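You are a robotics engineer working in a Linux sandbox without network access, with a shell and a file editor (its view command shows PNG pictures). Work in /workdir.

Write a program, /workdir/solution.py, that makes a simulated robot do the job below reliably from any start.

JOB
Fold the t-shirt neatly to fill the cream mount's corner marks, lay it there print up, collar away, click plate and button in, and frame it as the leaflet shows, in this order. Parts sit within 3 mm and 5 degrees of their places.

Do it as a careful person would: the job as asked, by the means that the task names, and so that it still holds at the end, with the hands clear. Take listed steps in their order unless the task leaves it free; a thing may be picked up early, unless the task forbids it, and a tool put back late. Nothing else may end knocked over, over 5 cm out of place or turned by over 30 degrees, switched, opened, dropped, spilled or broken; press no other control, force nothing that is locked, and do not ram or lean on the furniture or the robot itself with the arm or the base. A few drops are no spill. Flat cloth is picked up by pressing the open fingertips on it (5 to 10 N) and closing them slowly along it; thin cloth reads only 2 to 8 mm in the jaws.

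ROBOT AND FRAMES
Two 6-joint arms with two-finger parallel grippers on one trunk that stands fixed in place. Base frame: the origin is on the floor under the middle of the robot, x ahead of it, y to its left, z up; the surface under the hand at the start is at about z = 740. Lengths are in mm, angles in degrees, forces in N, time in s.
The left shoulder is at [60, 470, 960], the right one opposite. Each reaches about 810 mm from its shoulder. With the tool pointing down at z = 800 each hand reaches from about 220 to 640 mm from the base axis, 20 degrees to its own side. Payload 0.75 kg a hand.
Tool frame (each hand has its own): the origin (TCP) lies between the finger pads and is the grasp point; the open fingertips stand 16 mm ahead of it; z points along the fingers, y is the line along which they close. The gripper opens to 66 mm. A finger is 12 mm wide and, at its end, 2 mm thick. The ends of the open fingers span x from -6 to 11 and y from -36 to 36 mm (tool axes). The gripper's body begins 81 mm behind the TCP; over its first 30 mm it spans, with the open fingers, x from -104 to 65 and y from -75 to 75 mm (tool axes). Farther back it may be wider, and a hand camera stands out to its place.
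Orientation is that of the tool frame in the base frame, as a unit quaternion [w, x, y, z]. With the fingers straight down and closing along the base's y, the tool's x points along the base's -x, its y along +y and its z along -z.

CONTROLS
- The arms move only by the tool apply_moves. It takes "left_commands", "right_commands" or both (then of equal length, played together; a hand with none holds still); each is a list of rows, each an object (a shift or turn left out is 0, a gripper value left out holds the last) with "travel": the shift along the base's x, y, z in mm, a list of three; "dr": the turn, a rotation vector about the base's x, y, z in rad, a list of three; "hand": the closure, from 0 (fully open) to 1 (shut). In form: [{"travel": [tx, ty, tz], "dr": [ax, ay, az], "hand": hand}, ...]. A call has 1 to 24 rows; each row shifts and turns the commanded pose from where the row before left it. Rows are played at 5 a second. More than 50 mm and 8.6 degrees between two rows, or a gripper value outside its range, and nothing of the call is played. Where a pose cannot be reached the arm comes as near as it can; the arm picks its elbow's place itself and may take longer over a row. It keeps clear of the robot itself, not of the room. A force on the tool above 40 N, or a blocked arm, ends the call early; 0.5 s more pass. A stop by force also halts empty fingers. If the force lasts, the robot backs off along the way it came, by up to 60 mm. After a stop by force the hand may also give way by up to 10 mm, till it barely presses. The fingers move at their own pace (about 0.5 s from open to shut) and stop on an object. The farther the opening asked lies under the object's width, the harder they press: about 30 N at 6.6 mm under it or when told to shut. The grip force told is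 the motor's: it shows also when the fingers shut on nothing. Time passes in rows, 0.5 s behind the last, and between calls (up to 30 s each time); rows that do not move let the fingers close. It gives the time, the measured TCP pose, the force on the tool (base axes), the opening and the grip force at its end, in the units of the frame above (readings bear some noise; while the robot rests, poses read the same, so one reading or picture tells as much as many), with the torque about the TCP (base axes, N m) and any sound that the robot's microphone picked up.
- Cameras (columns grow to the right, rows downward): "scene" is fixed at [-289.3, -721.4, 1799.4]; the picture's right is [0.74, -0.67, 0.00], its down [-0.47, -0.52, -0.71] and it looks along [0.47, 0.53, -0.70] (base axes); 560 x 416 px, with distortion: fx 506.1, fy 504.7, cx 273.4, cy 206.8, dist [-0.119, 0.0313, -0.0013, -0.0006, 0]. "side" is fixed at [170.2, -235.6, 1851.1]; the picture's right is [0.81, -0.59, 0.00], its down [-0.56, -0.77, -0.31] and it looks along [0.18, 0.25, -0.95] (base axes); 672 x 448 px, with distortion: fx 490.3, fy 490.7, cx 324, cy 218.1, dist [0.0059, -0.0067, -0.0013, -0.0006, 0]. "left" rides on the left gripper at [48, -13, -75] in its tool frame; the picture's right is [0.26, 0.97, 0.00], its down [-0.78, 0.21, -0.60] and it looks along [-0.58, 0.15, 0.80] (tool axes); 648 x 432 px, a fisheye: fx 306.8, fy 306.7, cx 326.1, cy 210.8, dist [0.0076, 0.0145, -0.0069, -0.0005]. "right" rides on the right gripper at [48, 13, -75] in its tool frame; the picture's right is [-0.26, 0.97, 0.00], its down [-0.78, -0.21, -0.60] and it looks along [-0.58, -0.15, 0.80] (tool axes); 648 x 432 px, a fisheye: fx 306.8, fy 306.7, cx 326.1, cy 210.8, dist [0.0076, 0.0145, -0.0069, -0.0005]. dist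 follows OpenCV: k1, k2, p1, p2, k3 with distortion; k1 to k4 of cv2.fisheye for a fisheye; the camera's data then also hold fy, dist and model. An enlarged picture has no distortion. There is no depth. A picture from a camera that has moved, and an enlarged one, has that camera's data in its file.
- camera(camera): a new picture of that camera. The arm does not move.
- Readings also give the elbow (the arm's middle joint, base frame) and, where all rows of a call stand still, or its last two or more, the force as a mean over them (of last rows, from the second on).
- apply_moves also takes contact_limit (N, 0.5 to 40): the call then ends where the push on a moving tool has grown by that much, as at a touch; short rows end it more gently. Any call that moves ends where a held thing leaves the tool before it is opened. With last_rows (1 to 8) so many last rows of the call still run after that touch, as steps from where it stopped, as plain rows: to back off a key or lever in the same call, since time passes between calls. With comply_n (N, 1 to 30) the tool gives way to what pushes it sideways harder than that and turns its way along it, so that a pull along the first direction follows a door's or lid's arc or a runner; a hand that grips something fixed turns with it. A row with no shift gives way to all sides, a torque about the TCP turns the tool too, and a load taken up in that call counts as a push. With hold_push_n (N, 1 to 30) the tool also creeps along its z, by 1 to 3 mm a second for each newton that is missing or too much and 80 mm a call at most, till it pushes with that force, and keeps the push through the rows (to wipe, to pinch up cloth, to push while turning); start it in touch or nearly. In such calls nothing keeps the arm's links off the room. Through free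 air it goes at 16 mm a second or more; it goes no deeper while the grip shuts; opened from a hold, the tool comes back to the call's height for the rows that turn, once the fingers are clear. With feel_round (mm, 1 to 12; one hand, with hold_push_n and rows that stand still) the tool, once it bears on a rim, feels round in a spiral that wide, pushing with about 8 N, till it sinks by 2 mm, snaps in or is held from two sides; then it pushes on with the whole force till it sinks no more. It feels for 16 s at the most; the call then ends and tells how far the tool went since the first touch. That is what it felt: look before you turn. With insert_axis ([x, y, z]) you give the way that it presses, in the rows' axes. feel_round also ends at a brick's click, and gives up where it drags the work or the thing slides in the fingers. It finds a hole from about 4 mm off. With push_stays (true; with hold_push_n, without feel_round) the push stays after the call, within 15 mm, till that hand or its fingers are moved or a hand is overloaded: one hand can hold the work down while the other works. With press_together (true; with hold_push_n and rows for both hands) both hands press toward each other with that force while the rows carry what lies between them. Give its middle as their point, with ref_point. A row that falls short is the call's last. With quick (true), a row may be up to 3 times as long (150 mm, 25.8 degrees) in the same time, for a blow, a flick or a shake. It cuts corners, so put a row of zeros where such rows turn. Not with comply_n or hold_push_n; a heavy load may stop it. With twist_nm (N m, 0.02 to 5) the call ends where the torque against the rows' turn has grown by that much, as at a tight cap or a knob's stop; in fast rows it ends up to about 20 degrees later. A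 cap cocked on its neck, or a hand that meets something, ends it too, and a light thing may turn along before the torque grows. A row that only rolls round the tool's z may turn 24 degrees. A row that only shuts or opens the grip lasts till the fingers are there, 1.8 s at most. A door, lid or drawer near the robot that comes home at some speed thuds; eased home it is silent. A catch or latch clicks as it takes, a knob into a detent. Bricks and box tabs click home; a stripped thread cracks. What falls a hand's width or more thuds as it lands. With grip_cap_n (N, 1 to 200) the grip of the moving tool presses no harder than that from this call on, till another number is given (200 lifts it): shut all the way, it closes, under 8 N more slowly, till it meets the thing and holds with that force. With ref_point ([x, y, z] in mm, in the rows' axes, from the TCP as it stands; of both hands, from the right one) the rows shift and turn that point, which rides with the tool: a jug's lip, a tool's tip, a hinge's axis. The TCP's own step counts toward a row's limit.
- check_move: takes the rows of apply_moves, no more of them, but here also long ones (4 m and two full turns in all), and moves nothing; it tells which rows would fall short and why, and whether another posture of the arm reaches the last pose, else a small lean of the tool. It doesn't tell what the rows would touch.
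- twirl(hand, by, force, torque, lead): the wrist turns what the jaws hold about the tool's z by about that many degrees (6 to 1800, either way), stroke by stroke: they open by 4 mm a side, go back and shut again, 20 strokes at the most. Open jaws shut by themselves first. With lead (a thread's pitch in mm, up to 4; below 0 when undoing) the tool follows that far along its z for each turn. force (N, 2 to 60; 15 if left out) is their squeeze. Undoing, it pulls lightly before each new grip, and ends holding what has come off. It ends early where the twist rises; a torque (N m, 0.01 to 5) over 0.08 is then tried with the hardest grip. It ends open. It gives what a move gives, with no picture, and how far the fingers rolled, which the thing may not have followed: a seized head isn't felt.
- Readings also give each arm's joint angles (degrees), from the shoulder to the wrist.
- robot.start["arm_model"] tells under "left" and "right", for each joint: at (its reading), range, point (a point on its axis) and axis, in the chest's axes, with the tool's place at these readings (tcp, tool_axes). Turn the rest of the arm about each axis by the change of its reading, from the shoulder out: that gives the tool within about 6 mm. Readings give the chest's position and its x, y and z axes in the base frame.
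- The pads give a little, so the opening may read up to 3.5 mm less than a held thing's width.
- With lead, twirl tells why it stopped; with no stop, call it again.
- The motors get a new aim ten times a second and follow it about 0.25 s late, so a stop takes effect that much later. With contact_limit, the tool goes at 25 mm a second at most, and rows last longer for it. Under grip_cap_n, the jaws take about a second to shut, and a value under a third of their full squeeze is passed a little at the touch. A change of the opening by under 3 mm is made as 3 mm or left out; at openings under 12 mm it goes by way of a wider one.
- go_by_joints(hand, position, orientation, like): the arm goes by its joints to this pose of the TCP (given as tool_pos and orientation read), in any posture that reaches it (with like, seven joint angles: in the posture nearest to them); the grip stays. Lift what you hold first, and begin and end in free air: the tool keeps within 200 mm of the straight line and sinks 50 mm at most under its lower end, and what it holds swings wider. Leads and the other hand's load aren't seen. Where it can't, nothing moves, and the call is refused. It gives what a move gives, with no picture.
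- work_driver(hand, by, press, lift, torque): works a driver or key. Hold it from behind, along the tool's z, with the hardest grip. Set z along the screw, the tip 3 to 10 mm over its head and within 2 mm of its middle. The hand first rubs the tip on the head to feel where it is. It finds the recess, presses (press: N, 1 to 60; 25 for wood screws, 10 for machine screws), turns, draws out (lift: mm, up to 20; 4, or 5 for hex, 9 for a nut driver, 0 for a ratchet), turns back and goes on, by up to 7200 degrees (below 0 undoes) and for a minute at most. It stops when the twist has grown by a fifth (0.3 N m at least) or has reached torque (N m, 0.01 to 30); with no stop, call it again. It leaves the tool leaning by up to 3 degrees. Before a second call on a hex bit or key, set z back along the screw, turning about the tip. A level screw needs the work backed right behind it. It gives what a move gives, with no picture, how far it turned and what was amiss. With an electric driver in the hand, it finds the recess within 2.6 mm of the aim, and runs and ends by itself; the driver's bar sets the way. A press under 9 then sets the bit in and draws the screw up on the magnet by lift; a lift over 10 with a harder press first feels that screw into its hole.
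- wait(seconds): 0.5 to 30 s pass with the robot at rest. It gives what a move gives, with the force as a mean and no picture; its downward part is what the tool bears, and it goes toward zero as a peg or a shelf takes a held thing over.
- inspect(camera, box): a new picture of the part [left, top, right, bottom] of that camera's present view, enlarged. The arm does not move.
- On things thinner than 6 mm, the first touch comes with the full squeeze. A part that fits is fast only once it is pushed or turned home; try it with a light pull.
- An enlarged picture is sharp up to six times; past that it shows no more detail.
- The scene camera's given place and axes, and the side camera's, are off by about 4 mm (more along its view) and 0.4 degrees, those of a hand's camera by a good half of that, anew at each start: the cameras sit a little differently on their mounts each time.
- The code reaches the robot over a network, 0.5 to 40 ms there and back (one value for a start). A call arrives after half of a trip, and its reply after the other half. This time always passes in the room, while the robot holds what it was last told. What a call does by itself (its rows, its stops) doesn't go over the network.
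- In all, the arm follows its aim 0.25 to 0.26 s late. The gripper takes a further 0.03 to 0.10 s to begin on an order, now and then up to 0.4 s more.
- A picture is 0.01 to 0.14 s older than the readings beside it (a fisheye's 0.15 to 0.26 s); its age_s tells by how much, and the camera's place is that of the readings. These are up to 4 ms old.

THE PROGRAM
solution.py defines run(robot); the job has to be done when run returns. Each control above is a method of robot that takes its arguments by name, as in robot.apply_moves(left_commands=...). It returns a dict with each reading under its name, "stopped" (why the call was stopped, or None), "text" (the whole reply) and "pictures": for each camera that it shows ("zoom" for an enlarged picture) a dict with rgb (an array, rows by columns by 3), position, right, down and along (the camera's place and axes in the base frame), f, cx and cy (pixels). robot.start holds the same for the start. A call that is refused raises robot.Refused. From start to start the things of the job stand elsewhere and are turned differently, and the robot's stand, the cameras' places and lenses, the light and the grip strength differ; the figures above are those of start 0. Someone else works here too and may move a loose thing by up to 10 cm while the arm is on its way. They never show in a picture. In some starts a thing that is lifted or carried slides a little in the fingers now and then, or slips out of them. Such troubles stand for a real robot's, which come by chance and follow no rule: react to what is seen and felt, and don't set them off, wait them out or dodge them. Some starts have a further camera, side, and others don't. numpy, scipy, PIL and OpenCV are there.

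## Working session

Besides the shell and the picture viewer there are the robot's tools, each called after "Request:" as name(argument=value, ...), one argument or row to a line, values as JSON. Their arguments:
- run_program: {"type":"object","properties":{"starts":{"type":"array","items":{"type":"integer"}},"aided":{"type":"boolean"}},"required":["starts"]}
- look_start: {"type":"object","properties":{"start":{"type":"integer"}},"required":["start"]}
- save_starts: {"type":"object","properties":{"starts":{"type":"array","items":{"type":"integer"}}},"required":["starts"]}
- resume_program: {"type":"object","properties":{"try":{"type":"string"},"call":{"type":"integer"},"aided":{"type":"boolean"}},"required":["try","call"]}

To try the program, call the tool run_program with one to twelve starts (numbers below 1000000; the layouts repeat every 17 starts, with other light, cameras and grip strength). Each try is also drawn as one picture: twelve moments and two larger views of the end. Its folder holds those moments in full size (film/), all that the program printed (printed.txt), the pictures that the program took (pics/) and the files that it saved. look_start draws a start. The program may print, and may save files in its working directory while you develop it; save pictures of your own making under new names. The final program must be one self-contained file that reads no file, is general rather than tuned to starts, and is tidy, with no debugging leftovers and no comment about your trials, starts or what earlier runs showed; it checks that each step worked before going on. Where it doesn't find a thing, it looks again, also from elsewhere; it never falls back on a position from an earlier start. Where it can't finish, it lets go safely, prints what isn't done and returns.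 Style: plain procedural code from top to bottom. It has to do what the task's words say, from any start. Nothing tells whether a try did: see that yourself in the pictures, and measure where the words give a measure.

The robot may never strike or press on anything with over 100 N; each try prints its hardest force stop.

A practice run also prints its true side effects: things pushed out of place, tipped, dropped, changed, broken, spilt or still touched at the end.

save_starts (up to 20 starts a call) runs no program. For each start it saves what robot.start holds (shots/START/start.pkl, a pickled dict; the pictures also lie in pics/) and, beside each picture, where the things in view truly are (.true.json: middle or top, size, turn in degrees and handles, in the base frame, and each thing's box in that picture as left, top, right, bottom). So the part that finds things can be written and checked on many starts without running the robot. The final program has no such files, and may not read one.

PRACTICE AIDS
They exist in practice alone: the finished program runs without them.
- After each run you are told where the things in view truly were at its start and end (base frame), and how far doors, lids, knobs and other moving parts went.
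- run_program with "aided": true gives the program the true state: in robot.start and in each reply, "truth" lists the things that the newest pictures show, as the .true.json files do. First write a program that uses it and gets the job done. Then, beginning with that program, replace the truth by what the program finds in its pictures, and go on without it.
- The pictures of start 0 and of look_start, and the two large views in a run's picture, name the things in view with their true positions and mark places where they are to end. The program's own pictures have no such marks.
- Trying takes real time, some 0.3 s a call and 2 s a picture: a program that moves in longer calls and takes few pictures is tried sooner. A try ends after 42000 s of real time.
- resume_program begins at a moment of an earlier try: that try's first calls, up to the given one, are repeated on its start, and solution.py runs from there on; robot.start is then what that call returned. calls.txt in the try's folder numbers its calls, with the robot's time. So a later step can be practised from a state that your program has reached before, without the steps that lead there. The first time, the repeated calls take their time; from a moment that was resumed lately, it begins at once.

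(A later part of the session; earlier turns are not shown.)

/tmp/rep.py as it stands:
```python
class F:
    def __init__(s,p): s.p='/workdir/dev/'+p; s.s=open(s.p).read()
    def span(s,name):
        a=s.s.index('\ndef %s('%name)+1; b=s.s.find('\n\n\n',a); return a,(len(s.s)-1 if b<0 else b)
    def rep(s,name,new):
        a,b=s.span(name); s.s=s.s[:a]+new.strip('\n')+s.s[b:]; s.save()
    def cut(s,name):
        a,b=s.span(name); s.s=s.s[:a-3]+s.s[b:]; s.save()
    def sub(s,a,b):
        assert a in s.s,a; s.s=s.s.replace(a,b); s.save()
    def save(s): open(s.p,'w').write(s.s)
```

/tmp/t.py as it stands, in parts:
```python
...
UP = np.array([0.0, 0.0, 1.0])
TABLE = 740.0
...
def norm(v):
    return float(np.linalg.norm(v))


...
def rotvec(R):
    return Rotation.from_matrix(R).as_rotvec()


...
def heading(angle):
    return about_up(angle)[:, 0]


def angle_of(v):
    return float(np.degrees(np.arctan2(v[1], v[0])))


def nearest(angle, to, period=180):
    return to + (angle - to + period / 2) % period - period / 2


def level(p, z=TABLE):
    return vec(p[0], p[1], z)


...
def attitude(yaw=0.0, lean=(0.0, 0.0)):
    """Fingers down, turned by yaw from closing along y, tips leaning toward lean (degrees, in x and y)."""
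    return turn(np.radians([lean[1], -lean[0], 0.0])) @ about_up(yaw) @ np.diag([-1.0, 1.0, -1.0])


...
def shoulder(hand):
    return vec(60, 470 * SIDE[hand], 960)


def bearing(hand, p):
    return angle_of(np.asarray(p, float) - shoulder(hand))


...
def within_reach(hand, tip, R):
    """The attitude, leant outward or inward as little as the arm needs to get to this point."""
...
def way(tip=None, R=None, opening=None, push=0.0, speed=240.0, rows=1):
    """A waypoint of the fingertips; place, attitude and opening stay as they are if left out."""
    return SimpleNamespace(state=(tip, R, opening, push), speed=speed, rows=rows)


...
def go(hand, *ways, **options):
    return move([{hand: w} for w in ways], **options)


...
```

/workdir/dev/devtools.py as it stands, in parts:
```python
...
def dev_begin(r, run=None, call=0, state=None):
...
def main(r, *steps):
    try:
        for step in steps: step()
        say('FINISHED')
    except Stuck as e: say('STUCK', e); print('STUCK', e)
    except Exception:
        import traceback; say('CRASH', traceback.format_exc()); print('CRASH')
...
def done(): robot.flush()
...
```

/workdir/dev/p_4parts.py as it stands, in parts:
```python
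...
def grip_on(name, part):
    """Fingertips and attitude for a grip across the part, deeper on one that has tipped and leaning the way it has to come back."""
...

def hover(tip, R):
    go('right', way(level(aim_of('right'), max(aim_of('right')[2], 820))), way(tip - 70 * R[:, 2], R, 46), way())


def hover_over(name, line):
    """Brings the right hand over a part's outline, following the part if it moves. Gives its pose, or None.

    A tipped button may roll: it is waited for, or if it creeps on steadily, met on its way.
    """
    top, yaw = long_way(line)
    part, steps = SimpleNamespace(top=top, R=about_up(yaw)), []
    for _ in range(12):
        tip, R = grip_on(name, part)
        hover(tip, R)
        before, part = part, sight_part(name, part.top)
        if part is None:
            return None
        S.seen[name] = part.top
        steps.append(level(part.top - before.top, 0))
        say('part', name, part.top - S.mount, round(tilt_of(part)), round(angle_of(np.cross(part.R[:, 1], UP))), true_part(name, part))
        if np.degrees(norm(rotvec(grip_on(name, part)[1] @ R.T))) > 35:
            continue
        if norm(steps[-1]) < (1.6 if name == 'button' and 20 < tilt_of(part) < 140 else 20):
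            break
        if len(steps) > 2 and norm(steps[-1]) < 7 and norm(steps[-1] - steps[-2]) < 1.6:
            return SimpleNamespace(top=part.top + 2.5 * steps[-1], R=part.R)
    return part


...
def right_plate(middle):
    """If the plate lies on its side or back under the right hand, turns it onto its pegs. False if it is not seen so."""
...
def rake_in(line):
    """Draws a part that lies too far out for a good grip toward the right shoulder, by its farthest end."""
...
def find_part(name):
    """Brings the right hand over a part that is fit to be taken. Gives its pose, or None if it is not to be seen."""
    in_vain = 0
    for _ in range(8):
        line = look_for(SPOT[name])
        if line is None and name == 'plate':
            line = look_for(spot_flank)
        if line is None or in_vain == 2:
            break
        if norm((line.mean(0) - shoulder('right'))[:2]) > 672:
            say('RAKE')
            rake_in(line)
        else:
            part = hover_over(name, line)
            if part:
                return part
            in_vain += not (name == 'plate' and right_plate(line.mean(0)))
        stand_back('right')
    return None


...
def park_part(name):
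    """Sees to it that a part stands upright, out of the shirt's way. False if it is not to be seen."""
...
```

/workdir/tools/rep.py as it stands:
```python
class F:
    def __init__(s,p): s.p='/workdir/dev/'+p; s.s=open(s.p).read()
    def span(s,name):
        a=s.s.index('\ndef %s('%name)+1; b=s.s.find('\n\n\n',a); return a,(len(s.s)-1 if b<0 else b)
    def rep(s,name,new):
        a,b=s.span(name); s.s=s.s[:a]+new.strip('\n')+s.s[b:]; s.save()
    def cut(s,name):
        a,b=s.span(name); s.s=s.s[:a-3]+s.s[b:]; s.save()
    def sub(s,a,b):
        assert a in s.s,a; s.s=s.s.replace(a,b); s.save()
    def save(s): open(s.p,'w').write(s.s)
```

```bash
cd /workdir; cat dev/devtools.py; ls runs/079_start595/state | head -20; cat tools/b; grep -n "def stand_back" -A14 dev/p_2calib.py dev/p_1vision.py; cat dev/full.txt
```

```text
# ---- development harness
import pickle, time, os, sys, glob, copy, json
class Logged:
    def __init__(s, r, n=0):
        s.r, s.n, s.start, s.Refused = r, n, r.start, r.Refused
        s.t0 = time.time(); s.pending = False
        s.log = open('log.txt', 'w')
    def flush(s):
        if s.pending:
            os.makedirs('state', exist_ok=True)
            pickle.dump({**vars(S), **s.after}, open('state/%d.pkl' % s.n, 'wb'))
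    def __getattr__(s, name):
        f = getattr(s.r, name)
        def call(**k):
            s.flush()
            t = time.time(); rep = f(**k); s.n += 1; s.pending = True
            s.after = copy.deepcopy({k: getattr(S, k) for k in ('sent', 'aim', 'opening', 'sense', 'reading', 'push')})
            s.after['_fix'] = [(h, not rep['stopped']) for h in HANDS if h + '_commands' in k]
            o = {a: (len(b) if a.endswith('commands') else b) for a, b in k.items()}
            line = '#%d %s %s real %.1f/%.0f' % (s.n, name, o, time.time() - t, time.time() - s.t0)
            if 'time_s' in rep:
                line += ' t=%.1f' % rep['time_s']
                for h in HANDS:
                    if h + '_commands' in k or name == 'wait':
                        S.now.update({a: b for a, b in rep.items() if a != 'pictures'}); line += ' | %s %s e%s F%s g%.1f' % (h[0], tip_of(h).round().astype(int).tolist(), (tip_of(h) - aim_of(h)).round(1).tolist(), [round(f) for f in rep[h + '_contact_force']], rep[h + '_finger_gap'])
                extra = [l for l in rep['text'].split('\n') if not l.startswith(('time_s', 'left_', 'right_', 'chest')) and 'joints allow' not in l and not l.startswith('stops so far') or 'stopped' in l]
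                line += ' ' + str(extra) if extra else ''
            if rep.get('stopped'): line += ' STOP ' + str(rep['stopped'])
            s.log.write(line + '\n'); s.log.flush()
            os.makedirs('shots', exist_ok=True)
            for c, p in rep.get('pictures', {}).items():
                q = dict(p); q['rgb'] = cv2.imencode('.jpg', p['rgb'][:, :, ::-1], [cv2.IMWRITE_JPEG_QUALITY, 97])[1]
                pickle.dump({'cam': q, 'name': k.get('camera'), 'zoom': c == 'zoom', 'now': {a: b for a, b in S.now.items() if a not in ('text', 'arm_model')}, 'truth': rep.get('truth'), 'S': {a: b for a, b in vars(S).items() if a not in ('now', 'truth')}}, open('shots/%d.pkl' % s.n, 'wb'))
            if name == 'camera' and sys._getframe(2).f_code.co_name in ('two_views', 'look_from') and hasattr(S, 'lane'): keep('frame3', rep['pictures'][k['camera']])
            if name == 'inspect':
                fr = sys._getframe(1); names = []
                while fr: names.append(fr.f_code.co_name); fr = fr.f_back
                tag = next(n for n in names if n not in ('enlarged', 'view', 'find_shirt', 'close_look', 'frame_near', 'locate_frame', 'sight_frame', 'two_views', 'pictures_of') and n[0] != '<')
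                if tag not in ('look_for', 'calibrate', 'snap'): keep(tag.replace('_', '') + {'scene': '2', 'left': '3'}.get(k['camera'], ''), rep['pictures']['zoom'])
            if rep.get('truth'): S.truth = {**getattr(S, 'truth', {}), **{t['name'].split()[-1]: t for t in rep['truth']}}
            return rep
        return call
def force(hand): return vec(*S.now[hand + '_contact_force'])
def say(*a):
    robot.log.write(' '.join(str(x) for x in a) + '\n'); robot.log.flush()
def dev_begin(r, run=None, call=0, state=None):
    global robot
    np.set_printoptions(precision=1, suppress=True, linewidth=200)
    if run is None:
        begin(Logged(r))
    else:
        robot = Logged(r, call)
        vars(S).update(pickle.load(open('/workdir/runs/%s/state/%d.pkl' % (run, state or call), 'rb')))
        vars(S).setdefault('clicks', 0); vars(S).setdefault('seen', {}); vars(S).setdefault('shirt_laid', False); vars(S).setdefault('watched', S.mount)
        for h, keep_aim in vars(S).pop('_fix'): take_stand(h, keep_aim)
    if r.start.get('truth'): S.truth = {**getattr(S, 'truth', {}), **{t['name'].split()[-1]: t for t in r.start['truth']}}
def keep(name, c):
    cv2.imwrite('v_%03d_%s.png' % (robot.n, name), c['rgb'][:, :, ::-1]); return c
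def snap(name, centre=(460, 30, 745), half=230, cam=None):
    return keep(name, view(cam or fixed_cameras()[0], vec(*centre), half))
def shirt():
    t = S.truth['t-shirt']; say('shirt', {k: t.get(k) for k in ('centre', 'own_corners', 'neck', 'lies_open', 'top_z')}); return t
def edges(shirt): return [[round(side_edge(shirt, s, side)) for s in (15, 100, 180, 255, 310)] for side in (1, -1)]
def caught():
    snap('held', aim_of('right'), 150)
    if not hasattr(S, 'truth'): return
    own = vec(*S.truth['t-shirt']['own_corners']); return own[0] - tip_of('right'), own[3] - tip_of('right'), own[1] - tip_of('left')
def laid():
    snap('oblique', S.mount, 140, fixed_cameras()[-1])
    if not hasattr(S, 'truth'): return
    t = S.truth['t-shirt']; return (vec(*t['corners']) - S.mount)[:, :2].round().tolist(), vec(*t['neck']) - S.mount, t['top_z']
def main(r, *steps):
    try:
        for step in steps: step()
        say('FINISHED')
    except Stuck as e: say('STUCK', e); print('STUCK', e)
    except Exception:
        import traceback; say('CRASH', traceback.format_exc()); print('CRASH')
def rigid(): main(robot, lambda: click_in('plate'), lambda: click_in('button'), set_frame)
def start_no(): return int(os.getcwd().split('start')[-1].split('_')[0])
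def run_no(): return int(os.path.basename(os.getcwd()).split('_')[0])
def layout_truth():
    th = {}
    for f in glob.glob('/workdir/shots/%d/pics/*.true.json' % (start_no() % 17)):
        for t in json.load(open(f))['things']: th[t['name'].split()[-1]] = t
    S.truth = {**th, **getattr(S, 'truth', {})}
def done(): robot.flush()
def angles(hand, p, R):
    e, w, spare = posture(hand, p, R); az = bearing(hand, w); o = heading(az)
    up = np.degrees(np.arctan2((e - shoulder(hand)) @ o, (e - shoulder(hand))[2])); fore = np.arctan2((w - e) @ o, (w - e)[2])
    roll, pitch, spin = Rotation.from_matrix((about_up(az) @ turn([0, fore, 0])).T @ R).as_euler('ZYZ', degrees=True)
    return vec(az, up - ELBOW_SET, np.degrees(fore) - up + ELBOW_SET, roll, pitch, spin, spare)
def body_points(tip, R, opening):
    op = opening / 2; P = []
    for lo, hi in (((-25, -77, -100), (25, 77, -65)), ((-110, -27, -135), (-45, 27, -92)), ((42, -25, -92), (67, 25, -68)), ((-35, -35, -230), (35, 35, -100)), ((-27, -op - 26, -62), (27, op + 26, -50)), ((-6, -op - 2, 14), (8, op + 2, 16))):
        P.append(np.stack(np.meshgrid(*[np.linspace(a, b, max(2, int((b - a) / 14) + 1)) for a, b in zip(lo, hi)]), -1).reshape(-1, 3))
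    return np.vstack(P) @ R.T + tip - TIP * R[:, 2]
_plan = plan
def plan(legs):
    from scipy.spatial import cKDTree
    steps = _plan(legs); worst = 999; told = set()
    for i, st in enumerate(steps):
        for h, (tip, R, g, _) in st.items():
            q = angles(h, tip - TIP * R[:, 2], R)
            if h not in told and not (q[6] > -1 and 12 < q[4] < 125 and abs(q[5]) < 173 and abs(q[3]) < 100 and q[2] < 172): say('UNREACHABLE', h, i, tip, q); told.add(h)
        both = [(st.get(h) or (*S.aim[h], S.opening[h]))[:3] for h in HANDS]
        if norm(both[0][0] - both[1][0]) < 330:
            d = cKDTree(body_points(*both[0])).query(body_points(*both[1]))[0].min()
            if d < worst: worst, k = d, i
    if worst < 22: say('CLOSE', round(worst), 'row', k)
    return steps
def true_part(name, part):
    t = getattr(S, 'truth', {}).get(name)
    if not t: return ''
    MT={0:(410,-247),1:(510,-248),2:(510,-348),3:(460,-198),4:(510,-448),5:(460,-298),6:(460,-298),7:(460,-298),8:(460,-498),9:(510,-248),10:(510,-248),11:(510,-248),12:(460,-198),13:(460,-298),14:(560,-398),15:(460,-298),16:(510,-248)}
    return 'TRUE tilt %d err %s' % (t['tilt'], part.top - 8.5 * part.R[:, 2] - (vec(*t['centre']) + S.mount - vec(*MT[start_no() % 17], BOARD)))
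def seen_frame():
    frame = frame_near(SimpleNamespace(top=on_mount(0, 0, FRAME_TOP), R=np.eye(3)))
    return frame and (frame.top - S.mount, round(tilt_of(frame), 1), round(nearest(angle_of(frame.R[:, 0]), 0), 1))
1.pkl
10.pkl
100.pkl
101.pkl
102.pkl
103.pkl
104.pkl
105.pkl
106.pkl
107.pkl
108.pkl
109.pkl
11.pkl
110.pkl
111.pkl
112.pkl
113.pkl
114.pkl
115.pkl
116.pkl
#!/bin/bash
# usage: tools/b exp.py  (experiment on stdin if no file)
cd /workdir
cat dev/base.py $(ls dev/p_*.py 2>/dev/null) dev/devtools.py > solution.py
cat >> solution.py
python3 -m py_compile solution.py && date
dev/p_2calib.py:177:def stand_back(*hands):
dev/p_2calib.py-178-    move([{h: way(level(aim_of(h), max(aim_of(h)[2], 860))) for h in hands}, {h: rest(h) for h in hands}])
dev/p_2calib.py-179-
dev/p_2calib.py-180-
dev/p_2calib.py-181-def look_over(hand, place, yaw):
dev/p_2calib.py-182-    """A picture by a hand's camera from high over a place. The hands then stand back."""
dev/p_2calib.py-183-    go(hand, way(level(place, 1100), attitude(yaw), 66), way())
dev/p_2calib.py-184-    c = picture(hand)
dev/p_2calib.py-185-    stand_back(*HANDS)
dev/p_2calib.py-186-    return c
dev/p_2calib.py-187-
dev/p_2calib.py-188-
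dev/p_2calib.py-189-def calibrate():
dev/p_2calib.py-190-    """Finds the mount and, by it, the errors of cameras and arms. A second fixed camera that cannot see it is not used."""
dev/p_2calib.py-191-    S.watched = vec(470, -250, TABLE)
job = run
def run(r):
    global begin
    dev_begin(r); begin=lambda g: None
    main(r,lambda: job(robot)); done()
```

```bash
cd /workdir; mkdir -p old/dev17 && cp dev/*.py old/dev17/; cat > /tmp/e.py <<'EOF'
exec(open('/workdir/tools/rep.py').read())
f=F('p_4parts.py')
f.rep('rake_in', '''def rake(line, toward, lean):
    """Draws a part that lies too far out or too near the robot's trunk for a good grip, by its hindmost end."""
    end = level(0.8 * line[np.argmin(line @ toward)] + 0.2 * line.mean(0), TABLE + 6)
    behind = end - 14 * toward
    R = within_reach('right', behind, attitude(nearest(angle_of(toward), bearing('right', end)), -lean * toward))
    say('RAKE', end)
    hover(behind + 20 * UP, R)
    go('right', way(behind + 25 * UP, opening=10), way(behind, speed=50), way(end + 60 * toward, speed=50))
''')
f.sub('''        if norm((line.mean(0) - shoulder('right'))[:2]) > 672:
            say('RAKE')
            rake_in(line)
        else:
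            part = hover_over(name, line)
            if part:
                return part
            in_vain += not (name == 'plate' and right_plate(line.mean(0)))
''', '''        middle = line.mean(0)
        if norm((middle - shoulder('right'))[:2]) > 672:
            rake(line, -heading(bearing('right', middle)), 0)
        elif norm(middle[:2]) < 240:
            rake(line, heading(0), 28)
        else:
            part = hover_over(name, line)
            if part:
                return part
            in_vain += not (name == 'plate' and right_plate(middle))
''')
EOF
python3 /tmp/e.py; grep -n "def rake" -A10 dev/p_4parts.py; tools/b <<'EOF'
def run(r):
    dev_begin(r, '079_start595', 44)
    main(r, lambda: say(park_part('button'))); done()
EOF
```

```text
244:def rake(line, toward, lean):
245-    """Draws a part that lies too far out or too near the robot's trunk for a good grip, by its hindmost end."""
246-    end = level(0.8 * line[np.argmin(line @ toward)] + 0.2 * line.mean(0), TABLE + 6)
247-    behind = end - 14 * toward
248-    R = within_reach('right', behind, attitude(nearest(angle_of(toward), bearing('right', end)), -lean * toward))
249-    say('RAKE', end)
250-    hover(behind + 20 * UP, R)
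251-    go('right', way(behind + 25 * UP, opening=10), way(behind, speed=50), way(end + 60 * toward, speed=50))
252-
253-
254-def find_part(name):
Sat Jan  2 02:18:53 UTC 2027
```

Request:
resume_program(
  try="079_start595",
  call=44,
)

```text
start 595: the program ran to its end; ended at 160 s after 106 calls; force stops 0; side effects: keepsake button is still touched; picture: runs/080_start595/film.png
truly, at the start (base frame, mm): yellow baby t-shirt middle [451.0, 34.0, 763.0], its own corners (two of the hem, then the upper outer ends) [[493.0, -27.0, 775.0], [345.0, 9.0, 742.0], [461.0, 131.0, 741.0], [516.0, -15.0, 767.0]], the middle of its top edge [504.0, -27.0, 742.0], 25% lying open; open box frame middle [417.0, 362.0, 764.0], turned -8.0 degrees; keepsake plate middle [308.0, -364.0, 749.0], turned -121.0 degrees; keepsake button middle [310.0, -100.0, 748.0], turned 101.0 degrees; peg holder middle [233.0, -252.0, 744.0], turned -90.0 degrees
truly, at the end (base frame, mm): yellow baby t-shirt middle [451.0, 34.0, 763.0], its own corners (two of the hem, then the upper outer ends) [[493.0, -27.0, 775.0], [345.0, 9.0, 742.0], [461.0, 131.0, 741.0], [516.0, -15.0, 767.0]], the middle of its top edge [504.0, -27.0, 742.0], 25% lying open; open box frame middle [417.0, 362.0, 764.0], turned -8.0 degrees; keepsake plate middle [308.0, -364.0, 749.0], turned -121.0 degrees; keepsake button middle [90.0, 48.0, 143.0], turned 131.0 degrees
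```

```bash
cd /workdir; tools/t; tools/g 80 '.' 595 | cut -c1-190 | head -70
```

```text
2095 lines; longest 145
== 080_start595
#45 inspect {camera: side, box: [34, 65, 279, 293]} 
#46 inspect {camera: side, box: [146, 145, 399, 393]} 
#47 {right: 19}  t=67.8 | r [227, -76, 818] e[-0.7, 1.2, 0.2] F[-4, -9, 0] g45.1
#48 wait {seconds: 0.5}  t=68.8 | l [161, 645, 1039] e[-0.2, 1.9, 2.6] F[0, 0, -1] g66.0 | r [227, -76, 818] e[-0.6, 1.4, 0.2] F[-5, -9, 0] g45.1
#49 camera {camera: right} 
#50 inspect {camera: right, box: [217, 0, 440, 178]} 
costs 7.3 1.8
part button [-191.8 185.6 4.6] 32 160 
#51 {right: 15}  t=72.0 | r [207, -64, 812] e[6.1, -6.9, 3.1] F[-3, -12, 1] g45.1 ["right hand out of reach, approached as far as the arm can: row 12 (row 12: the arm wou
#52 {right: 4}  t=72.7 | r [207, -63, 812] e[6.2, -6.0, 3.0] F[-1, -6, 2] g45.1 ["right hand out of reach, approached as far as the arm can: row 1 (row 1: the arm would m
#53 {right: 4}  t=73.5 | r [207, -63, 812] e[6.2, -5.9, 3.0] F[-1, -8, 2] g45.1 ["right hand out of reach, approached as far as the arm can: row 1 (row 1: the arm would m
#54 {right: 3}  t=74.2 | r [207, -62, 812] e[6.3, -5.8, 3.0] F[-2, -7, 1] g45.1 ["right hand out of reach, approached as far as the arm can: row 1 (row 1: the arm would m
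#55 wait {seconds: 0.5}  t=75.3 | l [161, 645, 1039] e[-0.2, 2.1, 2.7] F[0, 0, 0] g66.0 | r [207, -62, 812] e[6.2, -5.6, 3.0] F[0, -7, 2] g45.1
#56 camera {camera: right} 
#57 inspect {camera: right, box: [214, 13, 430, 223]} 
costs 5.3 1.6
part button [-203.6 190.7 5.6] 32 160 
#58 {right: 5}  t=76.8 | r [199, -53, 815] e[10.2, -1.3, 5.4] F[1, 5, 1] g45.1 ["right hand out of reach, approached as far as the arm can: row 4 (row 4: the arm would me
#59 {right: 1}  t=77.5 | r [199, -53, 815] e[9.9, -1.1, 5.3] F[2, 6, 1] g45.1 ["right hand out of reach, approached as far as the arm can: row 1 (row 1: the arm would mee
#60 wait {seconds: 0.5}  t=78.6 | l [161, 645, 1039] e[-0.2, 2.1, 2.8] F[0, -1, 0] g66.0 | r [199, -53, 815] e[9.9, -1.2, 5.2] F[2, 6, 0] g44.9
#61 camera {camera: right} 
#62 inspect {camera: right, box: [222, 13, 435, 224]} 
costs 2.3 1.6
part button [-206.8 192.2 8.3] 0 0 
#63 {right: 14}  t=80.2 | r [196, -55, 823] e[-3.3, 10.9, 4.8] F[-1, -10, -1] g44.9 ["right hand out of reach, approached as far as the arm can: row 4 (row 4: the arm wou
#64 {right: 12}  t=80.9 | r [196, -55, 823] e[-3.4, 10.9, 4.9] F[-1, -10, 0] g44.9 ["right hand out of reach, approached as far as the arm can: row 1 (row 1: the arm woul
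#65 {right: 12}  t=81.7 | r [196, -55, 823] e[-3.4, 11.0, 4.9] F[-2, -9, 0] g44.9 ["right hand out of reach, approached as far as the arm can: row 1 (row 1: the arm would
#66 {right: 11}  t=82.4 | r [196, -55, 823] e[-3.4, 11.0, 5.0] F[-1, -9, 1] g45.1 ["right hand out of reach, approached as far as the arm can: row 1 (row 1: the arm would
#67 {right: 11}  t=83.1 | r [197, -55, 823] e[-3.0, 10.5, 4.7] F[-1, -8, 0] g45.1 ["right hand out of reach, approached as far as the arm can: row 1 (row 1: the arm would
#68 {right: 11}  t=83.9 | r [197, -55, 823] e[-3.0, 10.7, 4.6] F[0, -8, 0] g45.1 ["right hand out of reach, approached as far as the arm can: row 1 (row 1: the arm would 
#69 {right: 11}  t=84.6 | r [197, -55, 823] e[-2.8, 10.8, 4.6] F[-1, -7, -1] g45.1 ["right hand out of reach, approached as far as the arm can: row 1 (row 1: the arm woul
#70 {right: 11}  t=85.4 | r [197, -55, 823] e[-2.8, 10.9, 4.7] F[0, -8, 0] g45.1 ["right hand out of reach, approached as far as the arm can: row 1 (row 1: the arm would 
#71 {right: 11}  t=86.1 | r [197, -55, 823] e[-2.8, 11.0, 4.7] F[0, -6, 1] g45.1 ["right hand out of reach, approached as far as the arm can: row 1 (row 1: the arm would 
#72 {right: 11}  t=86.8 | r [197, -55, 823] e[-2.9, 11.1, 4.8] F[0, -6, 0] g45.1 ["right hand out of reach, approached as far as the arm can: row 1 (row 1: the arm would 
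#73 {right: 9}  t=87.6 | r [197, -55, 823] e[-2.9, 11.1, 4.8] F[0, -6, 1] g45.1 ["right hand out of reach, approached as far as the arm can: row 1 (row 1: the arm would m
#74 wait {seconds: 0.5}  t=88.6 | l [161, 646, 1039] e[-0.2, 2.2, 2.8] F[0, 0, 0] g66.0 | r [197, -54, 823] e[-2.9, 11.4, 4.9] F[0, -5, 0] g45.1
#75 camera {camera: right} 
#76 inspect {camera: right, box: [233, 37, 439, 237]} 
costs 8.9 4.0
part button [-228. 203. 4.8] 32 160 
#77 {right: 22}  t=89.6 | r [197, -54, 823] e[32.4, -15.0, 14.2] F[0, -5, 1] g45.1 ["right hand out of reach, approached as far as the arm can: row 1 (row 1: the arm woul
#78 {right: 22}  t=90.4 | r [197, -54, 823] e[32.4, -14.9, 14.2] F[0, -5, 0] g45.1 ["right hand out of reach, approached as far as the arm can: row 1 (row 1: the arm woul
#79 {right: 20}  t=91.1 | r [197, -54, 823] e[32.4, -14.9, 14.3] F[0, -5, 0] g45.1 ["right hand out of reach, approached as far as the arm can: row 1 (row 1: the arm woul
#80 {right: 18}  t=91.9 | r [197, -54, 823] e[32.4, -14.7, 14.3] F[0, -4, 1] g45.1 ["right hand out of reach, approached as far as the arm can: row 1 (row 1: the arm woul
#81 {right: 16}  t=92.6 | r [197, -54, 823] e[32.4, -14.6, 14.3] F[1, -5, 1] g45.1 ["right hand out of reach, approached as far as the arm can: row 1 (row 1: the arm woul
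#82 {right: 14}  t=93.4 | r [197, -54, 823] e[32.4, -14.5, 14.4] F[0, -5, 0] g45.1 ["right hand out of reach, approached as far as the arm can: row 1 (row 1: the arm woul
#83 {right: 12}  t=94.1 | r [197, -54, 823] e[32.4, -14.5, 14.4] F[1, -5, 1] g45.1 ["right hand out of reach, approached as far as the arm can: row 1 (row 1: the arm woul
#84 {right: 10}  t=94.9 | r [197, -54, 823] e[32.3, -14.4, 14.4] F[0, -3, 1] g45.1 ["right hand out of reach, approached as far as the arm can: row 1 (row 1: the arm woul
#85 {right: 7}  t=95.6 | r [197, -54, 823] e[32.3, -14.3, 14.4] F[1, -4, 1] g45.1 ["right hand out of reach, approached as far as the arm can: row 1 (row 1: the arm would
#86 {right: 5}  t=96.4 | r [197, -54, 823] e[32.3, -14.3, 14.4] F[1, -4, 0] g45.1 ["right hand out of reach, approached as far as the arm can: row 1 (row 1: the arm would
#87 {right: 4}  t=97.1 | r [197, -53, 823] e[32.3, -14.2, 14.5] F[0, -4, 1] g45.1 ["right hand out of reach, approached as far as the arm can: row 1 (row 1: the arm would
#88 {right: 3}  t=97.8 | r [197, -53, 823] e[32.3, -14.2, 14.5] F[1, -4, 1] g45.1 ["right hand out of reach, approached as far as the arm can: row 1 (row 1: the arm would
#89 {right: 3}  t=98.6 | r [197, -53, 823] e[32.3, -14.1, 14.5] F[0, -4, 0] g45.1 ["right hand out of reach, approached as far as the arm can: row 1 (row 1: the arm would
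#90 {right: 2}  t=99.3 | r [197, -53, 823] e[32.3, -14.1, 14.5] F[1, -3, 1] g45.1 ["right hand out of reach, approached as far as the arm can: row 1 (row 1: the arm would
#91 wait {seconds: 0.5}  t=100.4 | l [161, 646, 1039] e[-0.2, 2.2, 2.8] F[0, -1, 0] g66.0 | r [197, -53, 823] e[32.3, -14.0, 14.5] F[0, -3, 0] g45.1
#92 camera {camera: right} 
#93 inspect {camera: right, box: [235, 38, 437, 234]} 
costs 8.5 3.5
part button [-228.6 203.9 4.8] 32 150 
#94 {right: 3}  t=101.8 | r [196, -53, 823] e[26.0, -14.9, 35.8] F[0, -4, 1] g42.0 ["right hand out of reach, approached as far as the arm can: row 1 (row 1: the arm woul
#95 {right: 2}  t=103.0 | r [195, -53, 823] e[25.5, -14.6, 35.9] F[-1, -4, 1] g37.0 ["right hand out of reach, approached as far as the arm can: row 1 (row 1: the arm wou
#96 {right: 6}  t=103.8 | r [196, -53, 823] e[19.3, -10.8, 64.0] F[0, -4, 2] g37.0 ["right hand out of reach, approached as far as the arm can: row 1 (row 1: the arm woul
#97 {right: 5}  t=104.5 | r [196, -53, 823] e[19.3, -10.7, 64.0] F[1, -3, 1] g37.0 ["right hand out of reach, approached as far as the arm can: row 1 (row 1: the arm woul
#98 {right: 4}  t=105.3 | r [196, -52, 823] e[19.3, -10.6, 64.0] F[0, -4, 2] g37.0 ["right hand out of reach, approached as far as the arm can: row 1 (row 1: the arm woul
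#99 {right: 3}  t=106.0 | r [196, -52, 823] e[19.3, -10.6, 64.0] F[1, -3, 2] g37.0 ["right hand out of reach, approached as far as the arm can: row 1 (row 1: the arm woul
#100 {right: 2}  t=106.8 | r [195, -52, 823] e[19.2, -10.5, 64.0] F[-1, -4, 0] g37.0 ["right hand out of reach, approached as far as the arm can: row 1 (row 1: the arm wo
#101 {right: 6}  t=107.5 | r [195, -52, 823] e[19.2, -10.2, 64.0] F[1, 1, 2] g37.0 ["right hand out of reach, approached as far as the arm can: row 1 (row 1: the arm woul
#102 {right: 5}  t=108.3 | r [195, -52, 823] e[19.2, -10.2, 63.9] F[0, 0, 1] g37.0 ["right hand out of reach, approached as far as the arm can: row 1 (row 1: the arm woul
#103 {right: 4}  t=109.0 | r [195, -52, 823] e[18.4, -9.7, 64.0] F[0, -2, 2] g37.0 ["right hand out of reach, approached as far as the arm can: row 1 (row 1: the arm woul
```

View /workdir/runs/080_start595/film.png

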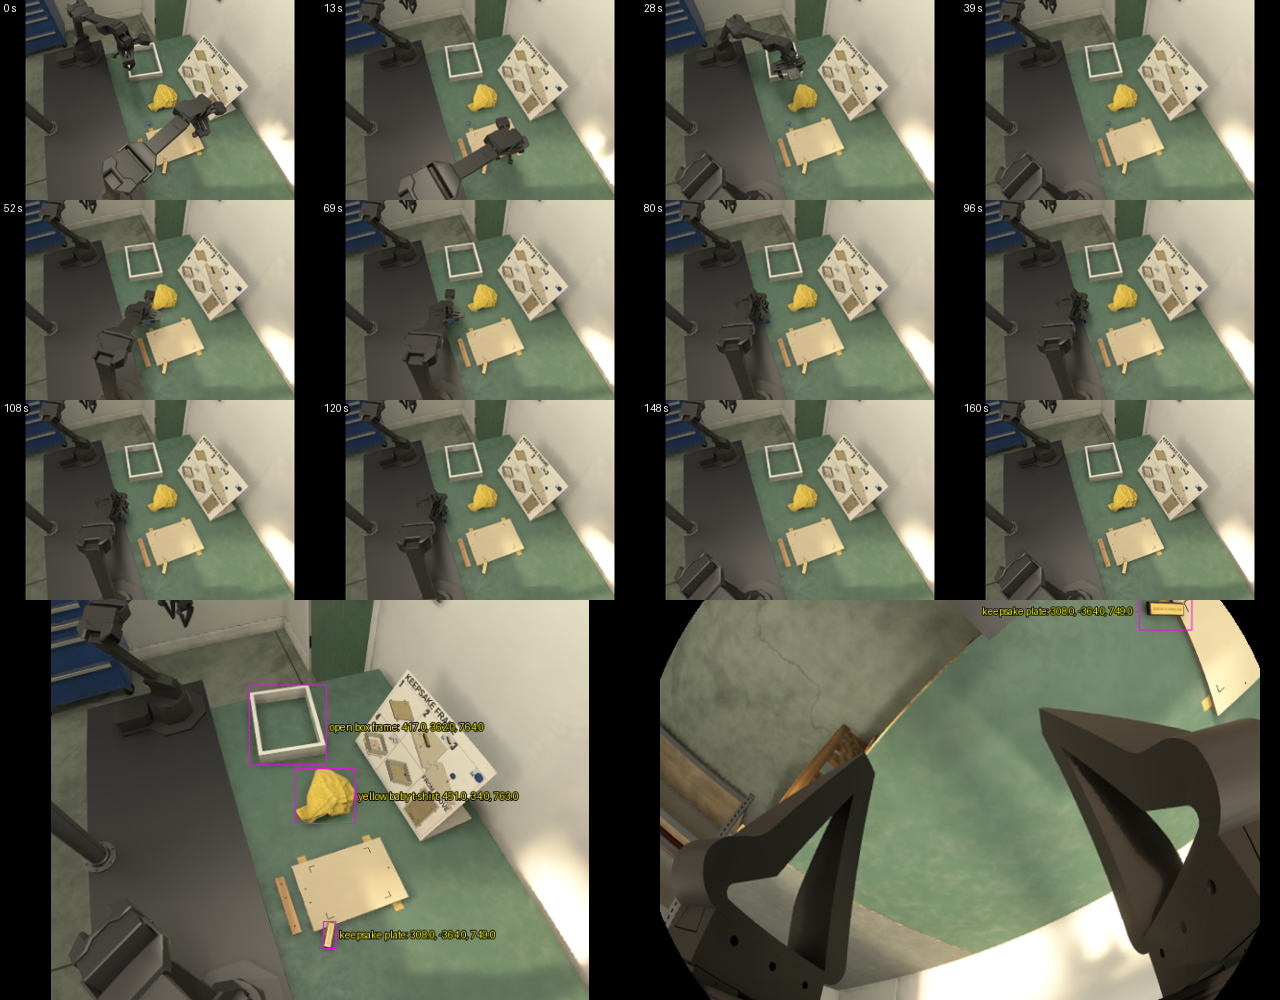

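```bash
cd /workdir; cat > /tmp/e.py <<'EOF'
exec(open('/workdir/tools/rep.py').read())
f=F('p_4parts.py')
f.sub('''        elif norm(middle[:2]) < 240:
            rake(line, heading(0), 28)
        else:
            part = hover_over(name, line)
            if part:
                return part
            in_vain += not (name == 'plate' and right_plate(middle))
''', '''        else:
            part = None if by_trunk(middle) else hover_over(name, line)
            top = part.top if part else middle
            if by_trunk(top):
                rake(line + top - middle, heading(0), 28)
            elif part:
                return part
            else:
                in_vain += not (name == 'plate' and right_plate(middle))
''')
f.sub('''        if np.degrees(norm(rotvec(grip_on(name, part)[1] @ R.T))) > 35:
            continue
''', '''        if by_trunk(part.top):
            break
        if np.degrees(norm(rotvec(grip_on(name, part)[1] @ R.T))) > 35:
            continue
''')
f.sub('''def hover(tip, R):''', '''def by_trunk(point):
    return norm(point[:2]) < 235


def hover(tip, R):''')
EOF
python3 /tmp/e.py; tools/b <<'EOF'
def run(r):
    dev_begin(r, '079_start595', 44)
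    main(r, lambda: say(park_part('button'))); done()
EOF
```

```text
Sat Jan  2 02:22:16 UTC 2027
```

Request:
resume_program(
  try="079_start595",
  call=44,
)

```text
start 595: the program ran to its end; ended at 143 s after 54 calls; force stops 0; side effects: none; picture: runs/081_start595/film.png
truly, at the start (base frame, mm): yellow baby t-shirt middle [451.0, 34.0, 763.0], its own corners (two of the hem, then the upper outer ends) [[493.0, -27.0, 775.0], [345.0, 9.0, 742.0], [461.0, 131.0, 741.0], [516.0, -15.0, 767.0]], the middle of its top edge [504.0, -27.0, 742.0], 25% lying open; open box frame middle [417.0, 362.0, 764.0], turned -8.0 degrees; keepsake plate middle [308.0, -364.0, 749.0], turned -121.0 degrees; keepsake button middle [310.0, -100.0, 748.0], turned 101.0 degrees; peg holder middle [233.0, -252.0, 744.0], turned -90.0 degrees
truly, at the end (base frame, mm): yellow baby t-shirt middle [451.0, 34.0, 763.0], its own corners (two of the hem, then the upper outer ends) [[493.0, -27.0, 775.0], [345.0, 9.0, 742.0], [461.0, 131.0, 741.0], [516.0, -15.0, 767.0]], the middle of its top edge [504.0, -27.0, 742.0], 25% lying open; open box frame middle [417.0, 362.0, 764.0], turned -8.0 degrees; keepsake plate middle [308.0, -364.0, 749.0], turned -121.0 degrees; keepsake button middle [451.0, -428.0, 749.0], turned -21.0 degrees
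```

```bash
cd /workdir; tools/t; tools/g 81 '.' 595 | cut -c1-170 | grep -v inspect | head -60
```

```text
2103 lines; longest 145
== 081_start595
#47 {right: 19}  t=67.9 | r [227, -76, 818] e[-0.4, 0.7, -0.2] F[-4, -9, 1] g45.1
#48 wait {seconds: 0.5}  t=69.0 | l [161, 645, 1039] e[-0.2, 1.9, 2.6] F[0, 0, -1] g66.0 | r [227, -76, 817] e[-0.5, 1.0, -0.4] F[-4, -8, 2] g45.1
#49 camera {camera: right} 
costs 6.7 2.0
part button [-191.8 185.7 5.1] 32 160 
RAKE [208.2 -65.7 746. ]
#51 {right: 12}  t=72.1 | r [230, -68, 828] e[2.8, -2.2, 0.5] F[1, 2, 2] g45.1
#52 {right: 13}  t=75.3 | r [268, -65, 747] e[-0.3, 0.5, 0.8] F[-8, -10, 4] g9.0
#53 {right: 20}  t=79.8 | r [167, -639, 1040] e[-2.5, 0.8, -0.2] F[-2, 4, -6] g9.0
#56 {right: 19}  t=84.8 | r [278, -67, 818] e[-1.8, -1.3, 0.3] F[-5, -8, 2] g46.4
#57 wait {seconds: 0.5}  t=85.9 | l [161, 645, 1039] e[-0.2, 2.1, 2.8] F[-1, 0, 0] g66.0 | r [278, -66, 818] e[-1.7, -1.1, 0.4] F[-5, -8, 2] g46.4
#58 camera {camera: right} 
costs 5.3 0.9
part button [-128.5 191.2 4.5] 32 180 
#60 {right: 18}  t=90.3 | r [265, -56, 807] e[2.0, 1.3, -2.0] F[4, 11, -4] g46.4
#61 wait {seconds: 0.5}  t=91.3 | l [161, 646, 1039] e[-0.2, 2.2, 2.8] F[0, 0, 0] g66.0 | r [265, -56, 807] e[1.9, 1.2, -1.9] F[4, 11, -3] g46.4
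#62 camera {camera: right} 
costs 2.4 0.4
part button [-128.9 191.1 5.2] 32 170 
#64 {right: 2}  t=92.5 | r [267, -55, 789] e[-0.9, 0.0, 1.5] F[-5, -10, 3] g37.2
#65 {right: 5}  t=94.0 | r [277, -58, 760] e[1.9, -1.2, 0.3] F[-3, -7, 4] g37.2
#66 {right: 5}  t=95.6 | r [275, -56, 760] e[-0.5, 0.3, -0.1] F[-4, -8, 3] g37.2
#67 {right: 4}  t=96.7 | r [277, -56, 750] e[-2.2, 1.4, 8.9] F[-5, -11, 7] g37.2 ["right hand out of reach, approached as far as the arm can: row 3 (row 3: the arm would 
#68 {right: 1}  t=97.4 | r [278, -55, 751] e[-2.0, 1.9, 9.0] F[-4, -10, 6] g37.2 ["right hand out of reach, approached as far as the arm can: row 1 (row 1: the arm would 
down [-0.4 -1.7 -9.4] 750.5 [14.2 -2.5]
#69 {right: 5}  t=98.7 | r [278, -54, 751] e[-1.7, 3.2, 9.1] F[-4, -6, 4] g21.3 ["right hand out of reach, approached as far as the arm can: row 1 (row 1: the arm would m
#70 {right: 4}  t=99.4 | r [278, -54, 751] e[-1.7, 3.2, 9.1] F[-4, -6, 5] g21.3 ["right hand out of reach, approached as far as the arm can: row 1 (row 1: the arm would m
#71 {right: 3}  t=100.2 | r [278, -54, 751] e[-1.6, 3.3, 9.1] F[-2, -5, 4] g21.3 ["right hand out of reach, approached as far as the arm can: row 1 (row 1: the arm would 
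#72 {right: 2}  t=100.9 | r [278, -54, 751] e[-1.6, 3.3, 9.1] F[-3, -5, 5] g21.3 ["right hand out of reach, approached as far as the arm can: row 1 (row 1: the arm would 
#73 {right: 1}  t=101.7 | r [278, -54, 751] e[-1.6, 3.4, 9.1] F[-2, -5, 5] g21.3 ["right hand out of reach, approached as far as the arm can: row 1 (row 1: the arm would 
#74 {right: 5}  t=102.4 | r [278, -54, 751] e[-1.5, 3.4, -36.4] F[-3, -5, 5] g21.3 ["right hand out of reach, approached as far as the arm can: row 1 (row 1: the arm woul
#75 {right: 4}  t=103.1 | r [278, -54, 751] e[-1.5, 3.5, -36.4] F[-2, -5, 5] g21.3 ["right hand out of reach, approached as far as the arm can: row 1 (row 1: the arm woul
#76 {right: 3}  t=104.3 | r [279, -60, 777] e[-0.5, -2.9, -10.4] F[2, 6, -6] g21.3
#77 {right: 24}  t=109.7 | r [408, -345, 800] e[-41.3, 83.5, 18.6] F[9, 3, -4] g21.3
#78 {right: 9}  t=112.0 | r [448, -432, 781] e[-2.0, -3.4, -0.2] F[2, 1, 4] g21.3
#79 {left: 19}  t=116.4 | l [275, -25, 907] e[0.3, 0.8, -1.1] F[-6, 12, -2] g66.0
#80 wait {seconds: 0.5}  t=117.4 | l [275, -25, 907] e[0.3, 0.5, -1.1] F[-6, 13, -2] g66.0 | r [447, -432, 780] e[-3.0, -3.7, -1.2] F[2, 0, 3] g21.3
#81 camera {camera: left} 
#83 wait {seconds: 0.5}  t=118.6 | l [275, -25, 907] e[0.3, 0.3, -1.0] F[-6, 11, 0] g66.0 | r [446, -432, 780] e[-3.2, -3.7, -1.4] F[0, 1, 2] g21.3
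#84 camera {camera: right} 
#86 {left: 20}  t=123.3 | l [169, 639, 1038] e[-0.7, -0.9, -1.9] F[-1, -4, -6] g66.0
side 17 16 [ 5.5 0.2 -2.9] 16 
#87 {right: 13}  t=126.6 | r [458, -429, 772] e[2.3, -0.5, 0.8] F[3, 1, 4] g21.3
#88 {right: 5}  t=128.2 | r [453, -428, 758] e[-2.4, 0.1, -1.9] F[-6, -1, 3] g21.3
#89 {right: 5}  t=129.7 | r [456, -428, 760] e[-0.1, 0.0, -0.2] F[-8, -1, 4] g21.3
#90 {right: 4}  t=131.1 | r [457, -428, 755] e[1.3, 0.1, 0.9] F[-6, -1, 5] g21.3
stood [ 1.1 0.1 -1.1] [16.2 1.7]
#91 {right: 9}  t=133.6 | r [455, -429, 799] e[-0.9, -1.0, -2.3] F[-2, 0, -6] g39.6
#92 {right: 11}  t=136.4 | r [172, -637, 1042] e[2.4, 2.7, 2.4] F[-3, 4, -5] g39.6
#94 {right: 11}  t=139.2 | r [437, -428, 818] e[-2.9, -0.3, 0.3] F[-8, -1, 3] g45.5
#95 wait {seconds: 0.5}  t=140.2 | l [170, 641, 1040] e[-0.2, 1.2, 0.4] F[0, -3, -2] g66.0 | r [438, -428, 818] e[-2.7, -0.2, 0.4] F[-8, -1, 2] g45.5
#96 camera {camera: right} 
costs 0.4 3.6
part button [ 40.7 -180.9 7.3] 0 0 
#98 {right: 10}  t=143.0 | r [173, -641, 1041] e[3.1, -0.6, 1.0] F[-3, 4, -6] g45.5
True
FINISHED
```

```bash
cd /workdir; grep -c "say(\|pickle\|open(" solution.py; python3 -m py_compile solution.py && echo ok; cp solution.py old/tidy2.py; md5sum solution.py; tail -22 solution.py
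```

```text
0
ok
1d82f1b7ea7ca104a26e9daafbef7707  solution.py
        if S.opening[h] == 0 and gap(h) > 0.8:
            go(h, way(level(aim_of(h), TABLE + 10), speed=100), contact_limit=8)
        go(h, way(opening=max(gap(h) + 12, 30), rows=3))
    stand_back(*HANDS)


def run(given):
    begin(given)
    to_do = ['fold the shirt onto the mount', 'click the plate in', 'click the button in', 'set the frame']
    try:
        calibrate()
        fold_onto_mount()
        to_do.pop(0)
        for name in ('plate', 'button'):
            click_in(name)
            to_do.pop(0)
        square_up(16)
        set_frame()
        print('Done.')
    except (Stuck, robot.Refused) as trouble:
        print('Not done: %s (%s).' % (', '.join(to_do), trouble))
        let_go()
```

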